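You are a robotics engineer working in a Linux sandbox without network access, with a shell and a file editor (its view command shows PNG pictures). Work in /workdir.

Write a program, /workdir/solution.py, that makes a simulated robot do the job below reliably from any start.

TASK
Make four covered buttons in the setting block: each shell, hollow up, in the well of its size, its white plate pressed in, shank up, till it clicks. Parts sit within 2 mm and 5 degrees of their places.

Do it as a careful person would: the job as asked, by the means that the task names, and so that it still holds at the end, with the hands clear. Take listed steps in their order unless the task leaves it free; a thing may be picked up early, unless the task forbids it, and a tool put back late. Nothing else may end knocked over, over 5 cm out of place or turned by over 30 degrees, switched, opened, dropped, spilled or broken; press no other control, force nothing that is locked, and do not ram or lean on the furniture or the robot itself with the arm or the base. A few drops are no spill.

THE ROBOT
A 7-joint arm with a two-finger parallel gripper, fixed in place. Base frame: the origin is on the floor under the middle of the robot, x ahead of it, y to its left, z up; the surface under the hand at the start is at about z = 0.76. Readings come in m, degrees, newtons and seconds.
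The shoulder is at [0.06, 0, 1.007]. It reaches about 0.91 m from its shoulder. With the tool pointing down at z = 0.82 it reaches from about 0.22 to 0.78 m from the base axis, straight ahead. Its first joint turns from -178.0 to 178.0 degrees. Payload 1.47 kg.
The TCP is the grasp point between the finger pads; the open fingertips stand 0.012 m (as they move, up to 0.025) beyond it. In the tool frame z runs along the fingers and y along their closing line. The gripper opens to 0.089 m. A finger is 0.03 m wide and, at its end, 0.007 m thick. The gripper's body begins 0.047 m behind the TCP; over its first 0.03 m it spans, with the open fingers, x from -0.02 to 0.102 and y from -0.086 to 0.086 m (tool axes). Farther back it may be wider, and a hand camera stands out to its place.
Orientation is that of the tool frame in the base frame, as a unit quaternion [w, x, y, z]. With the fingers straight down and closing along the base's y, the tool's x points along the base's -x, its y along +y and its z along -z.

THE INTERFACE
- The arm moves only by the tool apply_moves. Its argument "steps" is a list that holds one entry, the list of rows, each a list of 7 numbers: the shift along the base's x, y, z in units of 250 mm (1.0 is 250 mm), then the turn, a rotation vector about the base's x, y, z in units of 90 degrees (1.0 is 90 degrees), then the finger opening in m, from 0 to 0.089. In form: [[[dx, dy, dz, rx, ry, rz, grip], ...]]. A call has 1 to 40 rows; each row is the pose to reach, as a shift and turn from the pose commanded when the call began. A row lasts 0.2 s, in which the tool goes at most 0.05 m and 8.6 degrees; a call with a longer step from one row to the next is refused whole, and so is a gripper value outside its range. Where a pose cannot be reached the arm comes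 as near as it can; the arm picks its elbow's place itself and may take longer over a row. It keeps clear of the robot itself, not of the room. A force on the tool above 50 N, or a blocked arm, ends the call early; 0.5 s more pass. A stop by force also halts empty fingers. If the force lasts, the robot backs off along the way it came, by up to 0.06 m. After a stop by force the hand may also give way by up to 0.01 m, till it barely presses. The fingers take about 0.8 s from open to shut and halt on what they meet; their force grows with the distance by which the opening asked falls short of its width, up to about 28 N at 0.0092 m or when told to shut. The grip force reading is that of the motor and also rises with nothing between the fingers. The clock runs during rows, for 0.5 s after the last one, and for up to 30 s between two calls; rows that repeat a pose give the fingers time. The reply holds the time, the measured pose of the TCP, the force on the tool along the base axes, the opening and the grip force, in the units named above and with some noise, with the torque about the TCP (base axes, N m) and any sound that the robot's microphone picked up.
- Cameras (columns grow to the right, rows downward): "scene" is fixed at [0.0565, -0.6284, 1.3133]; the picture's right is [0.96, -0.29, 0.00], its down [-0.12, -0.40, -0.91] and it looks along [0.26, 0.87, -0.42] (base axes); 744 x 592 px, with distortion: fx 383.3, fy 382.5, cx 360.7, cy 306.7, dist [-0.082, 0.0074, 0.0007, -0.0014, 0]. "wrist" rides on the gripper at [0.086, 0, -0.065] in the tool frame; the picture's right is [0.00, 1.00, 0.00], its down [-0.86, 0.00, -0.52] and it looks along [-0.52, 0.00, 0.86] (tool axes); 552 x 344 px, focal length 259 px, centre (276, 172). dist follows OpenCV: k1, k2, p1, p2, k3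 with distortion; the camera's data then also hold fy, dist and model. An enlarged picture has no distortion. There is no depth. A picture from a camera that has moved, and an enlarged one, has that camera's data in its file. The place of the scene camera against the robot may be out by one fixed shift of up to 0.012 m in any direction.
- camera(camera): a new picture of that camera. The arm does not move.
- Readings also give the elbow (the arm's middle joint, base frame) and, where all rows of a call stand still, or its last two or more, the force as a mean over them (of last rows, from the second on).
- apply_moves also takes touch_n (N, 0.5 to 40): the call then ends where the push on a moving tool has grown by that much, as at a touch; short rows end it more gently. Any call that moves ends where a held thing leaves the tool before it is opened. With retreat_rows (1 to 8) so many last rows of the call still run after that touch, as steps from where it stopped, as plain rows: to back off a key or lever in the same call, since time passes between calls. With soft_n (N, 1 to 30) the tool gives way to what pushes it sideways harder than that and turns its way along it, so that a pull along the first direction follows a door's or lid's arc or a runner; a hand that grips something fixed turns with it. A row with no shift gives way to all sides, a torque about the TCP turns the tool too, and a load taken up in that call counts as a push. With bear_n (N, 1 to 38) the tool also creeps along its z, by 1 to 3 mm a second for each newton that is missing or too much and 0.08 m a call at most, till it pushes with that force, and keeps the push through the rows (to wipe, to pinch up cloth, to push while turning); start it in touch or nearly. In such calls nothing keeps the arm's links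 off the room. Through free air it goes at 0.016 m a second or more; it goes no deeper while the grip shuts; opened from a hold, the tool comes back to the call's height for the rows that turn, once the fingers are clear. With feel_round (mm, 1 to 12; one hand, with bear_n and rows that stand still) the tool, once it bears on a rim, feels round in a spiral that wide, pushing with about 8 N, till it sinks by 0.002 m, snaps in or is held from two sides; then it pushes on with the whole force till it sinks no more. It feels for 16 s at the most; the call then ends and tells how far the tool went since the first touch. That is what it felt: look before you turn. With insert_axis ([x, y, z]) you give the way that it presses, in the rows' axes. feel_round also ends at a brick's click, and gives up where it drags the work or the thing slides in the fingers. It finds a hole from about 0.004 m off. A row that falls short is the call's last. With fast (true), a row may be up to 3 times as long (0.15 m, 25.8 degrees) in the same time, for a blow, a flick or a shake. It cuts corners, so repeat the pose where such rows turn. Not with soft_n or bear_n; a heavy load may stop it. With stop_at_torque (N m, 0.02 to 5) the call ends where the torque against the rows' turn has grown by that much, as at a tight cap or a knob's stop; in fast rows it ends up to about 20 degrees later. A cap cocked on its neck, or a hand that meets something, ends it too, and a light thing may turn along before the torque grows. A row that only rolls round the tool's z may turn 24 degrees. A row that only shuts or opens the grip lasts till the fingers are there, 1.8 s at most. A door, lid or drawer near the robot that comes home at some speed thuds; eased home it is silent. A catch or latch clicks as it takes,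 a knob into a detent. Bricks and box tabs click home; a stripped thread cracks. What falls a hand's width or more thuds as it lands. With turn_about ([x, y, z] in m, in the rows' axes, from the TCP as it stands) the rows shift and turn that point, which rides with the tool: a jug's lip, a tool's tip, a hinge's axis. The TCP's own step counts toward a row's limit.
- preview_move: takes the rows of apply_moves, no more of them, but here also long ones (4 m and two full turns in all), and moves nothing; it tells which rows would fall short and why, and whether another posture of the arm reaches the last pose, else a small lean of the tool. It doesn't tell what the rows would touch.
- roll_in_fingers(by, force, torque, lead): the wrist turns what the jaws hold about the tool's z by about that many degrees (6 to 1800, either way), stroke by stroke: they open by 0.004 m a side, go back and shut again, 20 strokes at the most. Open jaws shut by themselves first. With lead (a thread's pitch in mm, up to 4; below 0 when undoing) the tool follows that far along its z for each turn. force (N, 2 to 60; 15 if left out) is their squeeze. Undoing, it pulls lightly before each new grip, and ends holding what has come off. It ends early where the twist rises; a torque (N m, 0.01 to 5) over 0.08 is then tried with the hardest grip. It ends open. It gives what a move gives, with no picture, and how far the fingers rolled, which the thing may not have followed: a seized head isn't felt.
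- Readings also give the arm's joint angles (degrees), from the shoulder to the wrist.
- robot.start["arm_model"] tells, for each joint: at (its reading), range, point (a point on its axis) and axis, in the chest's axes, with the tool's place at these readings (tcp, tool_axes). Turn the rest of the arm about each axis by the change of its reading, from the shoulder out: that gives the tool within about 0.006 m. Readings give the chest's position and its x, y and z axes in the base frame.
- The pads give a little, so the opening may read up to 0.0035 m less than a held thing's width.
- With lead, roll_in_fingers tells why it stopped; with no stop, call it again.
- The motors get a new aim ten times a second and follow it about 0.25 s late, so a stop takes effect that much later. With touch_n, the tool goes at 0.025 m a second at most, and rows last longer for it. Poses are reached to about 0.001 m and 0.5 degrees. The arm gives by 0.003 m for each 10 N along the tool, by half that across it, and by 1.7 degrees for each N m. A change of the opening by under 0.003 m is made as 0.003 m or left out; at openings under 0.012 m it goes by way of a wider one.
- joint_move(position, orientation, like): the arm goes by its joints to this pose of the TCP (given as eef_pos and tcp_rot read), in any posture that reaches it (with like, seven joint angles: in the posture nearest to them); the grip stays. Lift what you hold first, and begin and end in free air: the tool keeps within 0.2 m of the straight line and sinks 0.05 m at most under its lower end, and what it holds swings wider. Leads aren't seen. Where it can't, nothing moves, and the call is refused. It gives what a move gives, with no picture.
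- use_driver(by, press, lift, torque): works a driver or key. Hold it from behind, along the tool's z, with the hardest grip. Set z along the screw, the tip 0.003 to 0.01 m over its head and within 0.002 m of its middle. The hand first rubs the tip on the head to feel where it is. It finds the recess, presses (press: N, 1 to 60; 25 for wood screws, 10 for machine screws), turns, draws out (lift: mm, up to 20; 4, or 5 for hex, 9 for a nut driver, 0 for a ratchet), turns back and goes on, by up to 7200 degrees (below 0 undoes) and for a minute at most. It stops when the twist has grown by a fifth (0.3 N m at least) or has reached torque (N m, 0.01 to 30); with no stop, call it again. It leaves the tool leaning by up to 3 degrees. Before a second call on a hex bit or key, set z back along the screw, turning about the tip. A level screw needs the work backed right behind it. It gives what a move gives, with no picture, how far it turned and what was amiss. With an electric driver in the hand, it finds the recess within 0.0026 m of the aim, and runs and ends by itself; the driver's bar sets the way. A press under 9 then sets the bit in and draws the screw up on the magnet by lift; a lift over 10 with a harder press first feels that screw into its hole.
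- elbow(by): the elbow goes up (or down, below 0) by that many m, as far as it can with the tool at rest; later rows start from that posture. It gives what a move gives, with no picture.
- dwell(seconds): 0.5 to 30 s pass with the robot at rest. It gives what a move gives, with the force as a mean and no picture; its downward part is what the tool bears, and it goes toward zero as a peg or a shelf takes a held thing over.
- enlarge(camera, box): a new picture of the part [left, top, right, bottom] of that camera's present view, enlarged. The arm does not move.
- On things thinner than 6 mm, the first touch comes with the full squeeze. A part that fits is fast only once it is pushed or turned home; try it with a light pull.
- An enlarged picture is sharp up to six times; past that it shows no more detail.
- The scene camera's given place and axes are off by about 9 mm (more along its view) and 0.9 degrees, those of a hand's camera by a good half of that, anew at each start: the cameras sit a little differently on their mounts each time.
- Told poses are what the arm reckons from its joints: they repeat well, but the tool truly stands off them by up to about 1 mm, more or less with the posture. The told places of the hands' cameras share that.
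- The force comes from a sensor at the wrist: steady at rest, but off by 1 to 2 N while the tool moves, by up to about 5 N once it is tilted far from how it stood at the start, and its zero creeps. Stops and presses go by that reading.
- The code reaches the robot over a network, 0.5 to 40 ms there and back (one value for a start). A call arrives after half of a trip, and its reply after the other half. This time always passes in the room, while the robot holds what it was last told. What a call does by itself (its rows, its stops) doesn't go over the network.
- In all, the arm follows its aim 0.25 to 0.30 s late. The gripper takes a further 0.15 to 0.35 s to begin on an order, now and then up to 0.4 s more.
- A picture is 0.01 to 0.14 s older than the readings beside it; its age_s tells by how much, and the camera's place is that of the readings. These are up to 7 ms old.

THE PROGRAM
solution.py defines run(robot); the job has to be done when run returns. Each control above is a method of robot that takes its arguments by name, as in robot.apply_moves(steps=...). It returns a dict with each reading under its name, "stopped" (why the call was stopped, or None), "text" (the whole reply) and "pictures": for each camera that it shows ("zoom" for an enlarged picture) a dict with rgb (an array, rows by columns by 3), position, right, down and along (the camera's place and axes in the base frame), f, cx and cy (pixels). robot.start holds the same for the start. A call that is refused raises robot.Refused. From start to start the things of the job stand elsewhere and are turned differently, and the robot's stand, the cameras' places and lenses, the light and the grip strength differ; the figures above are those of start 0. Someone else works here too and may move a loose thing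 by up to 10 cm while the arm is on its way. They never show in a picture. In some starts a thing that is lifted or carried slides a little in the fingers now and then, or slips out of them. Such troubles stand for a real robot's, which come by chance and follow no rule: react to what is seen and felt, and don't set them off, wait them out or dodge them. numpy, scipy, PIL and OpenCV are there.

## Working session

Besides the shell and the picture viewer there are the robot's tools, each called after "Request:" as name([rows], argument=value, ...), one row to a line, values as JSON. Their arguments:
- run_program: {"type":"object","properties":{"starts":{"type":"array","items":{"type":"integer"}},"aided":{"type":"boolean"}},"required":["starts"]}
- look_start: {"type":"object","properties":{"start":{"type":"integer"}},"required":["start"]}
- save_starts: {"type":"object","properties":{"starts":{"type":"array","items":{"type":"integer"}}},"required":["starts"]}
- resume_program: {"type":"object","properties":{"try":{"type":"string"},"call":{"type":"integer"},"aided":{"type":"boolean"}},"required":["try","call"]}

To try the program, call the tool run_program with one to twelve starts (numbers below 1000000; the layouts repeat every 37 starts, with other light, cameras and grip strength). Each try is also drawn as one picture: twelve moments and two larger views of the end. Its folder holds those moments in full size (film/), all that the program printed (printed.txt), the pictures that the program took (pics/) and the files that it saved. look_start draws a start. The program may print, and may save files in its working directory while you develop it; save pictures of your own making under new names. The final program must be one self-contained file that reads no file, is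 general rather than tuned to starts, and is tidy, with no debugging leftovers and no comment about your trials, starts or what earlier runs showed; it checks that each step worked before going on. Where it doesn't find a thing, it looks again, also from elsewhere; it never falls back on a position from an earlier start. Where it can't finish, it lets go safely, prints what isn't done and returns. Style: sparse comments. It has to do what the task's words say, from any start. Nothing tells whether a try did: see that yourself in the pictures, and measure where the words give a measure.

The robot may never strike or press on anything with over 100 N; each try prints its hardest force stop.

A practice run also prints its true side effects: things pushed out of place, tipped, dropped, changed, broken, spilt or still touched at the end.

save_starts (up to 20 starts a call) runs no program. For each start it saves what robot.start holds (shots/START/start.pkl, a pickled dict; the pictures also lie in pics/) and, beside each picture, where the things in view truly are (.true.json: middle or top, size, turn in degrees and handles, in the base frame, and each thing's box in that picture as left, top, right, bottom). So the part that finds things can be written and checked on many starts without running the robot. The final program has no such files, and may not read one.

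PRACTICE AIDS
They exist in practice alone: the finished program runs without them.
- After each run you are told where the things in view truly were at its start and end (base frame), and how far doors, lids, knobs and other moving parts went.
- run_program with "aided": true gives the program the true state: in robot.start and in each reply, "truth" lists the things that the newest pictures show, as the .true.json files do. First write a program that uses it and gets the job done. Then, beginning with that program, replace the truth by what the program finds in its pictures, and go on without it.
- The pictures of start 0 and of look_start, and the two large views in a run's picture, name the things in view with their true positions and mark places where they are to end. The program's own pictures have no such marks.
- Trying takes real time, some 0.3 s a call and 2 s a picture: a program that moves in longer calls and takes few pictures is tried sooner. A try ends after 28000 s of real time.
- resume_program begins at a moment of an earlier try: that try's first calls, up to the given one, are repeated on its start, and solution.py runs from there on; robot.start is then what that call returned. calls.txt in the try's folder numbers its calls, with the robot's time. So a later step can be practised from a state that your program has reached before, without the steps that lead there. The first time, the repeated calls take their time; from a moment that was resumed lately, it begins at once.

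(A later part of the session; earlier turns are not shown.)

Request:
resume_program(try="017_start27", call=59)

```text
start 27: the program ran to its end; ended at 81 s after 0 calls; force stops 0; side effects: none; picture: runs/021_start27/film.png
truly, at the start (base frame, m): setting block middle [0.438, 0.348, 0.771], turned 30.0 degrees; red button shell middle [0.33, 0.561, 0.766], turned 34.0 degrees; yellow button shell middle [0.107, 0.501, 0.766], turned 9.0 degrees; green button shell middle [0.189, 0.416, 0.766], turned -1.0 degrees; blue button shell middle [0.271, 0.453, 0.766], turned 89.0 degrees; tiny button plate middle [0.551, 0.278, 0.767], turned 157.0 degrees; small button plate middle [0.562, 0.142, 0.767], turned -106.0 degrees; medium button plate middle [0.744, 0.117, 0.767], turned -135.0 degrees; large button plate middle [0.48, 0.198, 0.767], turned -153.0 degrees
truly, at the end (base frame, m): setting block middle [0.438, 0.348, 0.771], turned 30.0 degrees; red button shell middle [0.33, 0.561, 0.766], turned 34.0 degrees; yellow button shell middle [0.107, 0.501, 0.766], turned 9.0 degrees; green button shell middle [0.189, 0.416, 0.766], turned -1.0 degrees; blue button shell middle [0.248, 0.376, 0.766], turned 100.0 degrees; tiny button plate middle [0.551, 0.278, 0.767], turned 157.0 degrees; small button plate middle [0.562, 0.142, 0.767], turned -106.0 degrees; medium button plate middle [0.744, 0.117, 0.767], turned -135.0 degrees; large button plate middle [0.48, 0.198, 0.767], turned -153.0 degrees; set square middle [0.388, 0.673, 0.761], turned -41.0 degrees; french curve middle [0.553, 0.441, 0.761], turned -49.0 degrees; measurement slip middle [0.48, 0.842, 0.76], its own corners [[0.48, 0.751, 0.76], [0.566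, 0.811, 0.76], [0.481, 0.932, 0.76], [0.395, 0.872, 0.76]], 100% lying open
{'time': 81.2, 'eef_pos': [0.2712, 0.4547, 0.791], 'force': [0.1, -0.2, 0.2], 'width': 0.0636, 'stopped': None}
```

Request:
resume_program(try="017_start32", call=92)

```text
start 32: the program ran to its end; ended at 125 s after 0 calls; force stops 0; side effects: none; picture: runs/022_start32/film.png
truly, at the start (base frame, m): setting block middle [0.533, 0.315, 0.77], turned -134.0 degrees; red button shell middle [0.352, 0.419, 0.766], turned 113.0 degrees; yellow button shell middle [0.296, 0.576, 0.766], turned 98.0 degrees; green button shell middle [0.398, 0.485, 0.766], turned -143.0 degrees; blue button shell middle [0.402, 0.308, 0.766], turned 43.0 degrees; tiny button plate middle [0.803, 0.094, 0.767], turned 128.0 degrees; small button plate middle [0.676, 0.178, 0.767], turned 104.0 degrees; medium button plate middle [0.662, 0.298, 0.767], turned -24.0 degrees; large button plate middle [0.758, 0.009, 0.767], turned 108.0 degrees
truly, at the end (base frame, m): setting block middle [0.533, 0.315, 0.77], turned -134.0 degrees; red button shell middle [0.352, 0.419, 0.766], turned 113.0 degrees; yellow button shell middle [0.296, 0.576, 0.766], turned 98.0 degrees; green button shell middle [0.398, 0.485, 0.766], turned -143.0 degrees; blue button shell middle [0.476, 0.253, 0.78], turned 72.0 degrees; tiny button plate middle [0.803, 0.094, 0.767], turned 128.0 degrees; small button plate middle [0.676, 0.178, 0.767], turned 104.0 degrees; medium button plate middle [0.662, 0.298, 0.767], turned -24.0 degrees; large button plate middle [0.758, 0.009, 0.767], turned 108.0 degrees
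{'time': 125.0, 'eef_pos': [0.7521, 0.01, 0.79], 'force': [0.2, -0.1, 0.0], 'width': 0.0244, 'stopped': None}
```

Request:
resume_program(try="017_start35", call=107)

```text
start 35: the program ran to its end; ended at 138 s after 0 calls; force stops 0; side effects: none; picture: runs/023_start35/film.png
truly, at the start (base frame, m): setting block middle [0.337, 0.522, 0.77], turned 131.0 degrees; red button shell middle [0.658, 0.337, 0.766], turned 141.0 degrees; yellow button shell middle [0.351, 0.323, 0.766], turned -92.0 degrees; green button shell middle [0.312, 0.407, 0.766], turned -162.0 degrees; blue button shell middle [0.192, 0.515, 0.766], turned -108.0 degrees; tiny button plate middle [0.582, 0.237, 0.767], turned -139.0 degrees; small button plate middle [0.658, 0.252, 0.767], turned 90.0 degrees; medium button plate middle [0.454, 0.315, 0.767], turned -88.0 degrees; large button plate middle [0.541, 0.145, 0.767], turned -94.0 degrees
truly, at the end (base frame, m): setting block middle [0.337, 0.522, 0.77], turned 131.0 degrees; yellow button shell middle [0.351, 0.323, 0.766], turned -92.0 degrees; green button shell middle [0.312, 0.407, 0.766], turned -162.0 degrees; blue button shell middle [0.279, 0.585, 0.78], turned -114.0 degrees; tiny button plate middle [0.582, 0.237, 0.767], turned -139.0 degrees; small button plate middle [0.658, 0.252, 0.767], turned 90.0 degrees; medium button plate middle [0.454, 0.315, 0.767], turned -88.0 degrees; large button plate middle [0.621, 0.202, 0.767], turned -94.0 degrees; french curve middle [0.589, 0.476, 0.761], turned -49.0 degrees
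{'time': 138.4, 'eef_pos': [0.5348, 0.1434, 0.79], 'force': [0.3, -0.1, 0.2], 'width': 0.024, 'stopped': None}
```

Request:
resume_program(try="017_start33", call=61)

```text
start 33: the program ran to its end; ended at 88 s after 0 calls; force stops 0; side effects: none; picture: runs/024_start33/film.png
truly, at the start (base frame, m): setting block middle [0.562, 0.21, 0.77], turned -90.0 degrees; red button shell middle [0.403, 0.143, 0.766], turned 96.0 degrees; yellow button shell middle [0.466, 0.193, 0.766], turned 67.0 degrees; green button shell middle [0.453, 0.261, 0.766], turned 158.0 degrees; blue button shell middle [0.562, 0.411, 0.766], turned -3.0 degrees; tiny button plate middle [0.441, 0.018, 0.767], turned -155.0 degrees; small button plate middle [0.609, -0.022, 0.767], turned 22.0 degrees; medium button plate middle [0.642, 0.109, 0.767], turned 97.0 degrees; large button plate middle [0.474, 0.089, 0.767], turned 18.0 degrees
truly, at the end (base frame, m): setting block middle [0.562, 0.21, 0.77], turned -90.0 degrees; red button shell middle [0.403, 0.143, 0.766], turned 96.0 degrees; yellow button shell middle [0.466, 0.193, 0.766], turned 67.0 degrees; green button shell middle [0.453, 0.261, 0.766], turned 158.0 degrees; blue button shell middle [0.557, 0.216, 0.786], turned -9.0 degrees; tiny button plate middle [0.441, 0.018, 0.767], turned -155.0 degrees; small button plate middle [0.609, -0.022, 0.767], turned 22.0 degrees; medium button plate middle [0.642, 0.109, 0.767], turned 97.0 degrees; large button plate middle [0.474, 0.089, 0.767], turned 18.0 degrees; french curve middle [0.703, 0.17, 0.761], turned -94.0 degrees; set square middle [0.75, 0.451, 0.761], turned -86.0 degrees
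{'time': 87.6, 'eef_pos': [0.5548, 0.1425, 0.8372], 'force': [-0.7, -0.6, -0.5], 'width': 0.0484, 'stopped': 'stopped in row 11: the held thing left the tool; the commanded pose is now the measured one'}
```

```bash
cd /workdir && cp final_017.py solution.py && cmp solution.py runs/017_start33/solution.py && echo restored
```

```text
restored
```

```bash
cd /workdir && cat > solution.py <<'E'
def run(robot):
    print({k: robot.start.get(k) for k in ('time', 'eef_pos', 'force', 'width', 'grasp_force', 'heard', 'stopped')})
E
```

```text
(no output)
```

Request:
resume_program(try="017_start32", call=93)

```text
start 32: the program ran to its end; ended at 127 s after 0 calls; force stops 0; side effects: cb back blue is still touched; picture: runs/025_start32/film.png
truly, at the start (base frame, m): setting block middle [0.533, 0.315, 0.77], turned -134.0 degrees; red button shell middle [0.352, 0.419, 0.766], turned 113.0 degrees; yellow button shell middle [0.296, 0.576, 0.766], turned 98.0 degrees; green button shell middle [0.398, 0.485, 0.766], turned -143.0 degrees; blue button shell middle [0.402, 0.308, 0.766], turned 43.0 degrees; tiny button plate middle [0.803, 0.094, 0.767], turned 128.0 degrees; small button plate middle [0.676, 0.178, 0.767], turned 104.0 degrees; medium button plate middle [0.662, 0.298, 0.767], turned -24.0 degrees; large button plate middle [0.758, 0.009, 0.767], turned 108.0 degrees
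truly, at the end (base frame, m): setting block middle [0.533, 0.315, 0.77], turned -134.0 degrees; red button shell middle [0.352, 0.419, 0.766], turned 113.0 degrees; yellow button shell middle [0.296, 0.576, 0.766], turned 98.0 degrees; green button shell middle [0.398, 0.485, 0.766], turned -143.0 degrees; blue button shell middle [0.476, 0.253, 0.78], turned 72.0 degrees; tiny button plate middle [0.803, 0.094, 0.767], turned 128.0 degrees; small button plate middle [0.676, 0.178, 0.767], turned 104.0 degrees; medium button plate middle [0.662, 0.298, 0.767], turned -24.0 degrees; large button plate middle [0.758, 0.009, 0.767], turned 108.0 degrees
{'time': 126.9, 'eef_pos': [0.7521, 0.01, 0.79], 'force': [0.2, -0.1, 0.2], 'width': 0.0115, 'grasp_force': 15.9, 'heard': None, 'stopped': None}
```

Request:
resume_program(try="017_start32", call=94)

```text
start 32: the program ran to its end; ended at 129 s after 0 calls; force stops 0; side effects: cb back blue is still touched; picture: runs/026_start32/film.png
truly, at the start (base frame, m): setting block middle [0.533, 0.315, 0.77], turned -134.0 degrees; red button shell middle [0.352, 0.419, 0.766], turned 113.0 degrees; yellow button shell middle [0.296, 0.576, 0.766], turned 98.0 degrees; green button shell middle [0.398, 0.485, 0.766], turned -143.0 degrees; blue button shell middle [0.402, 0.308, 0.766], turned 43.0 degrees; tiny button plate middle [0.803, 0.094, 0.767], turned 128.0 degrees; small button plate middle [0.676, 0.178, 0.767], turned 104.0 degrees; medium button plate middle [0.662, 0.298, 0.767], turned -24.0 degrees; large button plate middle [0.758, 0.009, 0.767], turned 108.0 degrees
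truly, at the end (base frame, m): setting block middle [0.533, 0.315, 0.77], turned -134.0 degrees; red button shell middle [0.352, 0.419, 0.766], turned 113.0 degrees; yellow button shell middle [0.296, 0.576, 0.766], turned 98.0 degrees; green button shell middle [0.398, 0.485, 0.766], turned -143.0 degrees; blue button shell middle [0.476, 0.253, 0.78], turned 72.0 degrees; tiny button plate middle [0.803, 0.094, 0.767], turned 128.0 degrees; small button plate middle [0.676, 0.178, 0.767], turned 104.0 degrees; medium button plate middle [0.662, 0.298, 0.767], turned -24.0 degrees; large button plate middle [0.758, 0.009, 0.815], turned 108.0 degrees
{'time': 128.6, 'eef_pos': [0.7525, 0.0099, 0.8386], 'force': [0.1, 0.1, -0.2], 'width': 0.0115, 'grasp_force': 16.7, 'heard': None, 'stopped': None}
```

Request:
resume_program(try="017_start33", call=82)

```text
start 33: the program ran to its end; ended at 114 s after 0 calls; force stops 0; side effects: none; picture: runs/027_start33/film.png
truly, at the start (base frame, m): setting block middle [0.562, 0.21, 0.77], turned -90.0 degrees; red button shell middle [0.403, 0.143, 0.766], turned 96.0 degrees; yellow button shell middle [0.466, 0.193, 0.766], turned 67.0 degrees; green button shell middle [0.453, 0.261, 0.766], turned 158.0 degrees; blue button shell middle [0.562, 0.411, 0.766], turned -3.0 degrees; tiny button plate middle [0.441, 0.018, 0.767], turned -155.0 degrees; small button plate middle [0.609, -0.022, 0.767], turned 22.0 degrees; medium button plate middle [0.642, 0.109, 0.767], turned 97.0 degrees; large button plate middle [0.474, 0.089, 0.767], turned 18.0 degrees
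truly, at the end (base frame, m): setting block middle [0.562, 0.21, 0.77], turned -90.0 degrees; red button shell middle [0.403, 0.143, 0.766], turned 96.0 degrees; yellow button shell middle [0.466, 0.193, 0.766], turned 67.0 degrees; green button shell middle [0.453, 0.261, 0.766], turned 158.0 degrees; blue button shell middle [0.558, 0.123, 0.784], turned -29.0 degrees; tiny button plate middle [0.441, 0.018, 0.767], turned -155.0 degrees; small button plate middle [0.609, -0.022, 0.767], turned 22.0 degrees; medium button plate middle [0.642, 0.109, 0.767], turned 97.0 degrees; large button plate middle [0.474, 0.089, 0.767], turned 18.0 degrees; french curve middle [0.703, 0.17, 0.761], turned -94.0 degrees; set square middle [0.75, 0.451, 0.761], turned -86.0 degrees
{'time': 114.5, 'eef_pos': [0.5549, 0.1223, 0.8371], 'force': [-0.7, -0.2, -0.1], 'width': 0.0481, 'grasp_force': 0.0, 'heard': None, 'stopped': None}
```

```bash
cd /workdir && cp final_017.py solution.py && cmp solution.py runs/017_start33/solution.py && echo restored
```

```text
restored
```

```bash
cd /workdir && cat > solution.py <<'E'
def run(robot):
    print({k: robot.start.get(k) for k in ('time', 'eef_pos', 'force', 'width', 'grasp_force', 'heard', 'stopped')})
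E
```

```text
(no output)
```

Request:
resume_program(try="017_start32", call=95)

```text
start 32: the program ran to its end; ended at 132 s after 0 calls; force stops 0; side effects: cb back blue is still touched; picture: runs/028_start32/film.png
truly, at the start (base frame, m): setting block middle [0.533, 0.315, 0.77], turned -134.0 degrees; red button shell middle [0.352, 0.419, 0.766], turned 113.0 degrees; yellow button shell middle [0.296, 0.576, 0.766], turned 98.0 degrees; green button shell middle [0.398, 0.485, 0.766], turned -143.0 degrees; blue button shell middle [0.402, 0.308, 0.766], turned 43.0 degrees; tiny button plate middle [0.803, 0.094, 0.767], turned 128.0 degrees; small button plate middle [0.676, 0.178, 0.767], turned 104.0 degrees; medium button plate middle [0.662, 0.298, 0.767], turned -24.0 degrees; large button plate middle [0.758, 0.009, 0.767], turned 108.0 degrees
truly, at the end (base frame, m): setting block middle [0.533, 0.315, 0.77], turned -134.0 degrees; red button shell middle [0.352, 0.419, 0.766], turned 113.0 degrees; yellow button shell middle [0.296, 0.576, 0.766], turned 98.0 degrees; green button shell middle [0.398, 0.485, 0.766], turned -143.0 degrees; blue button shell middle [0.476, 0.253, 0.78], turned 72.0 degrees; tiny button plate middle [0.803, 0.094, 0.767], turned 128.0 degrees; small button plate middle [0.676, 0.178, 0.767], turned 104.0 degrees; medium button plate middle [0.662, 0.298, 0.767], turned -24.0 degrees; large button plate middle [0.467, 0.248, 0.815], turned 139.0 degrees; french curve middle [0.695, 0.441, 0.761], turned -49.0 degrees; set square middle [0.529, 0.673, 0.761], turned -41.0 degrees
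{'time': 132.4, 'eef_pos': [0.4613, 0.2448, 0.8384], 'force': [0.2, 0.0, 0.0], 'width': 0.0115, 'grasp_force': 16.7, 'heard': None, 'stopped': None}
```

```bash
cd /workdir && cp final_017.py solution.py && for d in runs/017_*; do cmp solution.py $d/solution.py || echo DIFF; done; python3 -m py_compile solution.py && wc -l solution.py && head -3 solution.py && grep -c "^def run(robot)" solution.py
```

```text
1096 solution.py
"""Makes four covered buttons: each shell goes into its well, then its plate is pressed in till it clicks."""
from dataclasses import dataclass, replace

1
```

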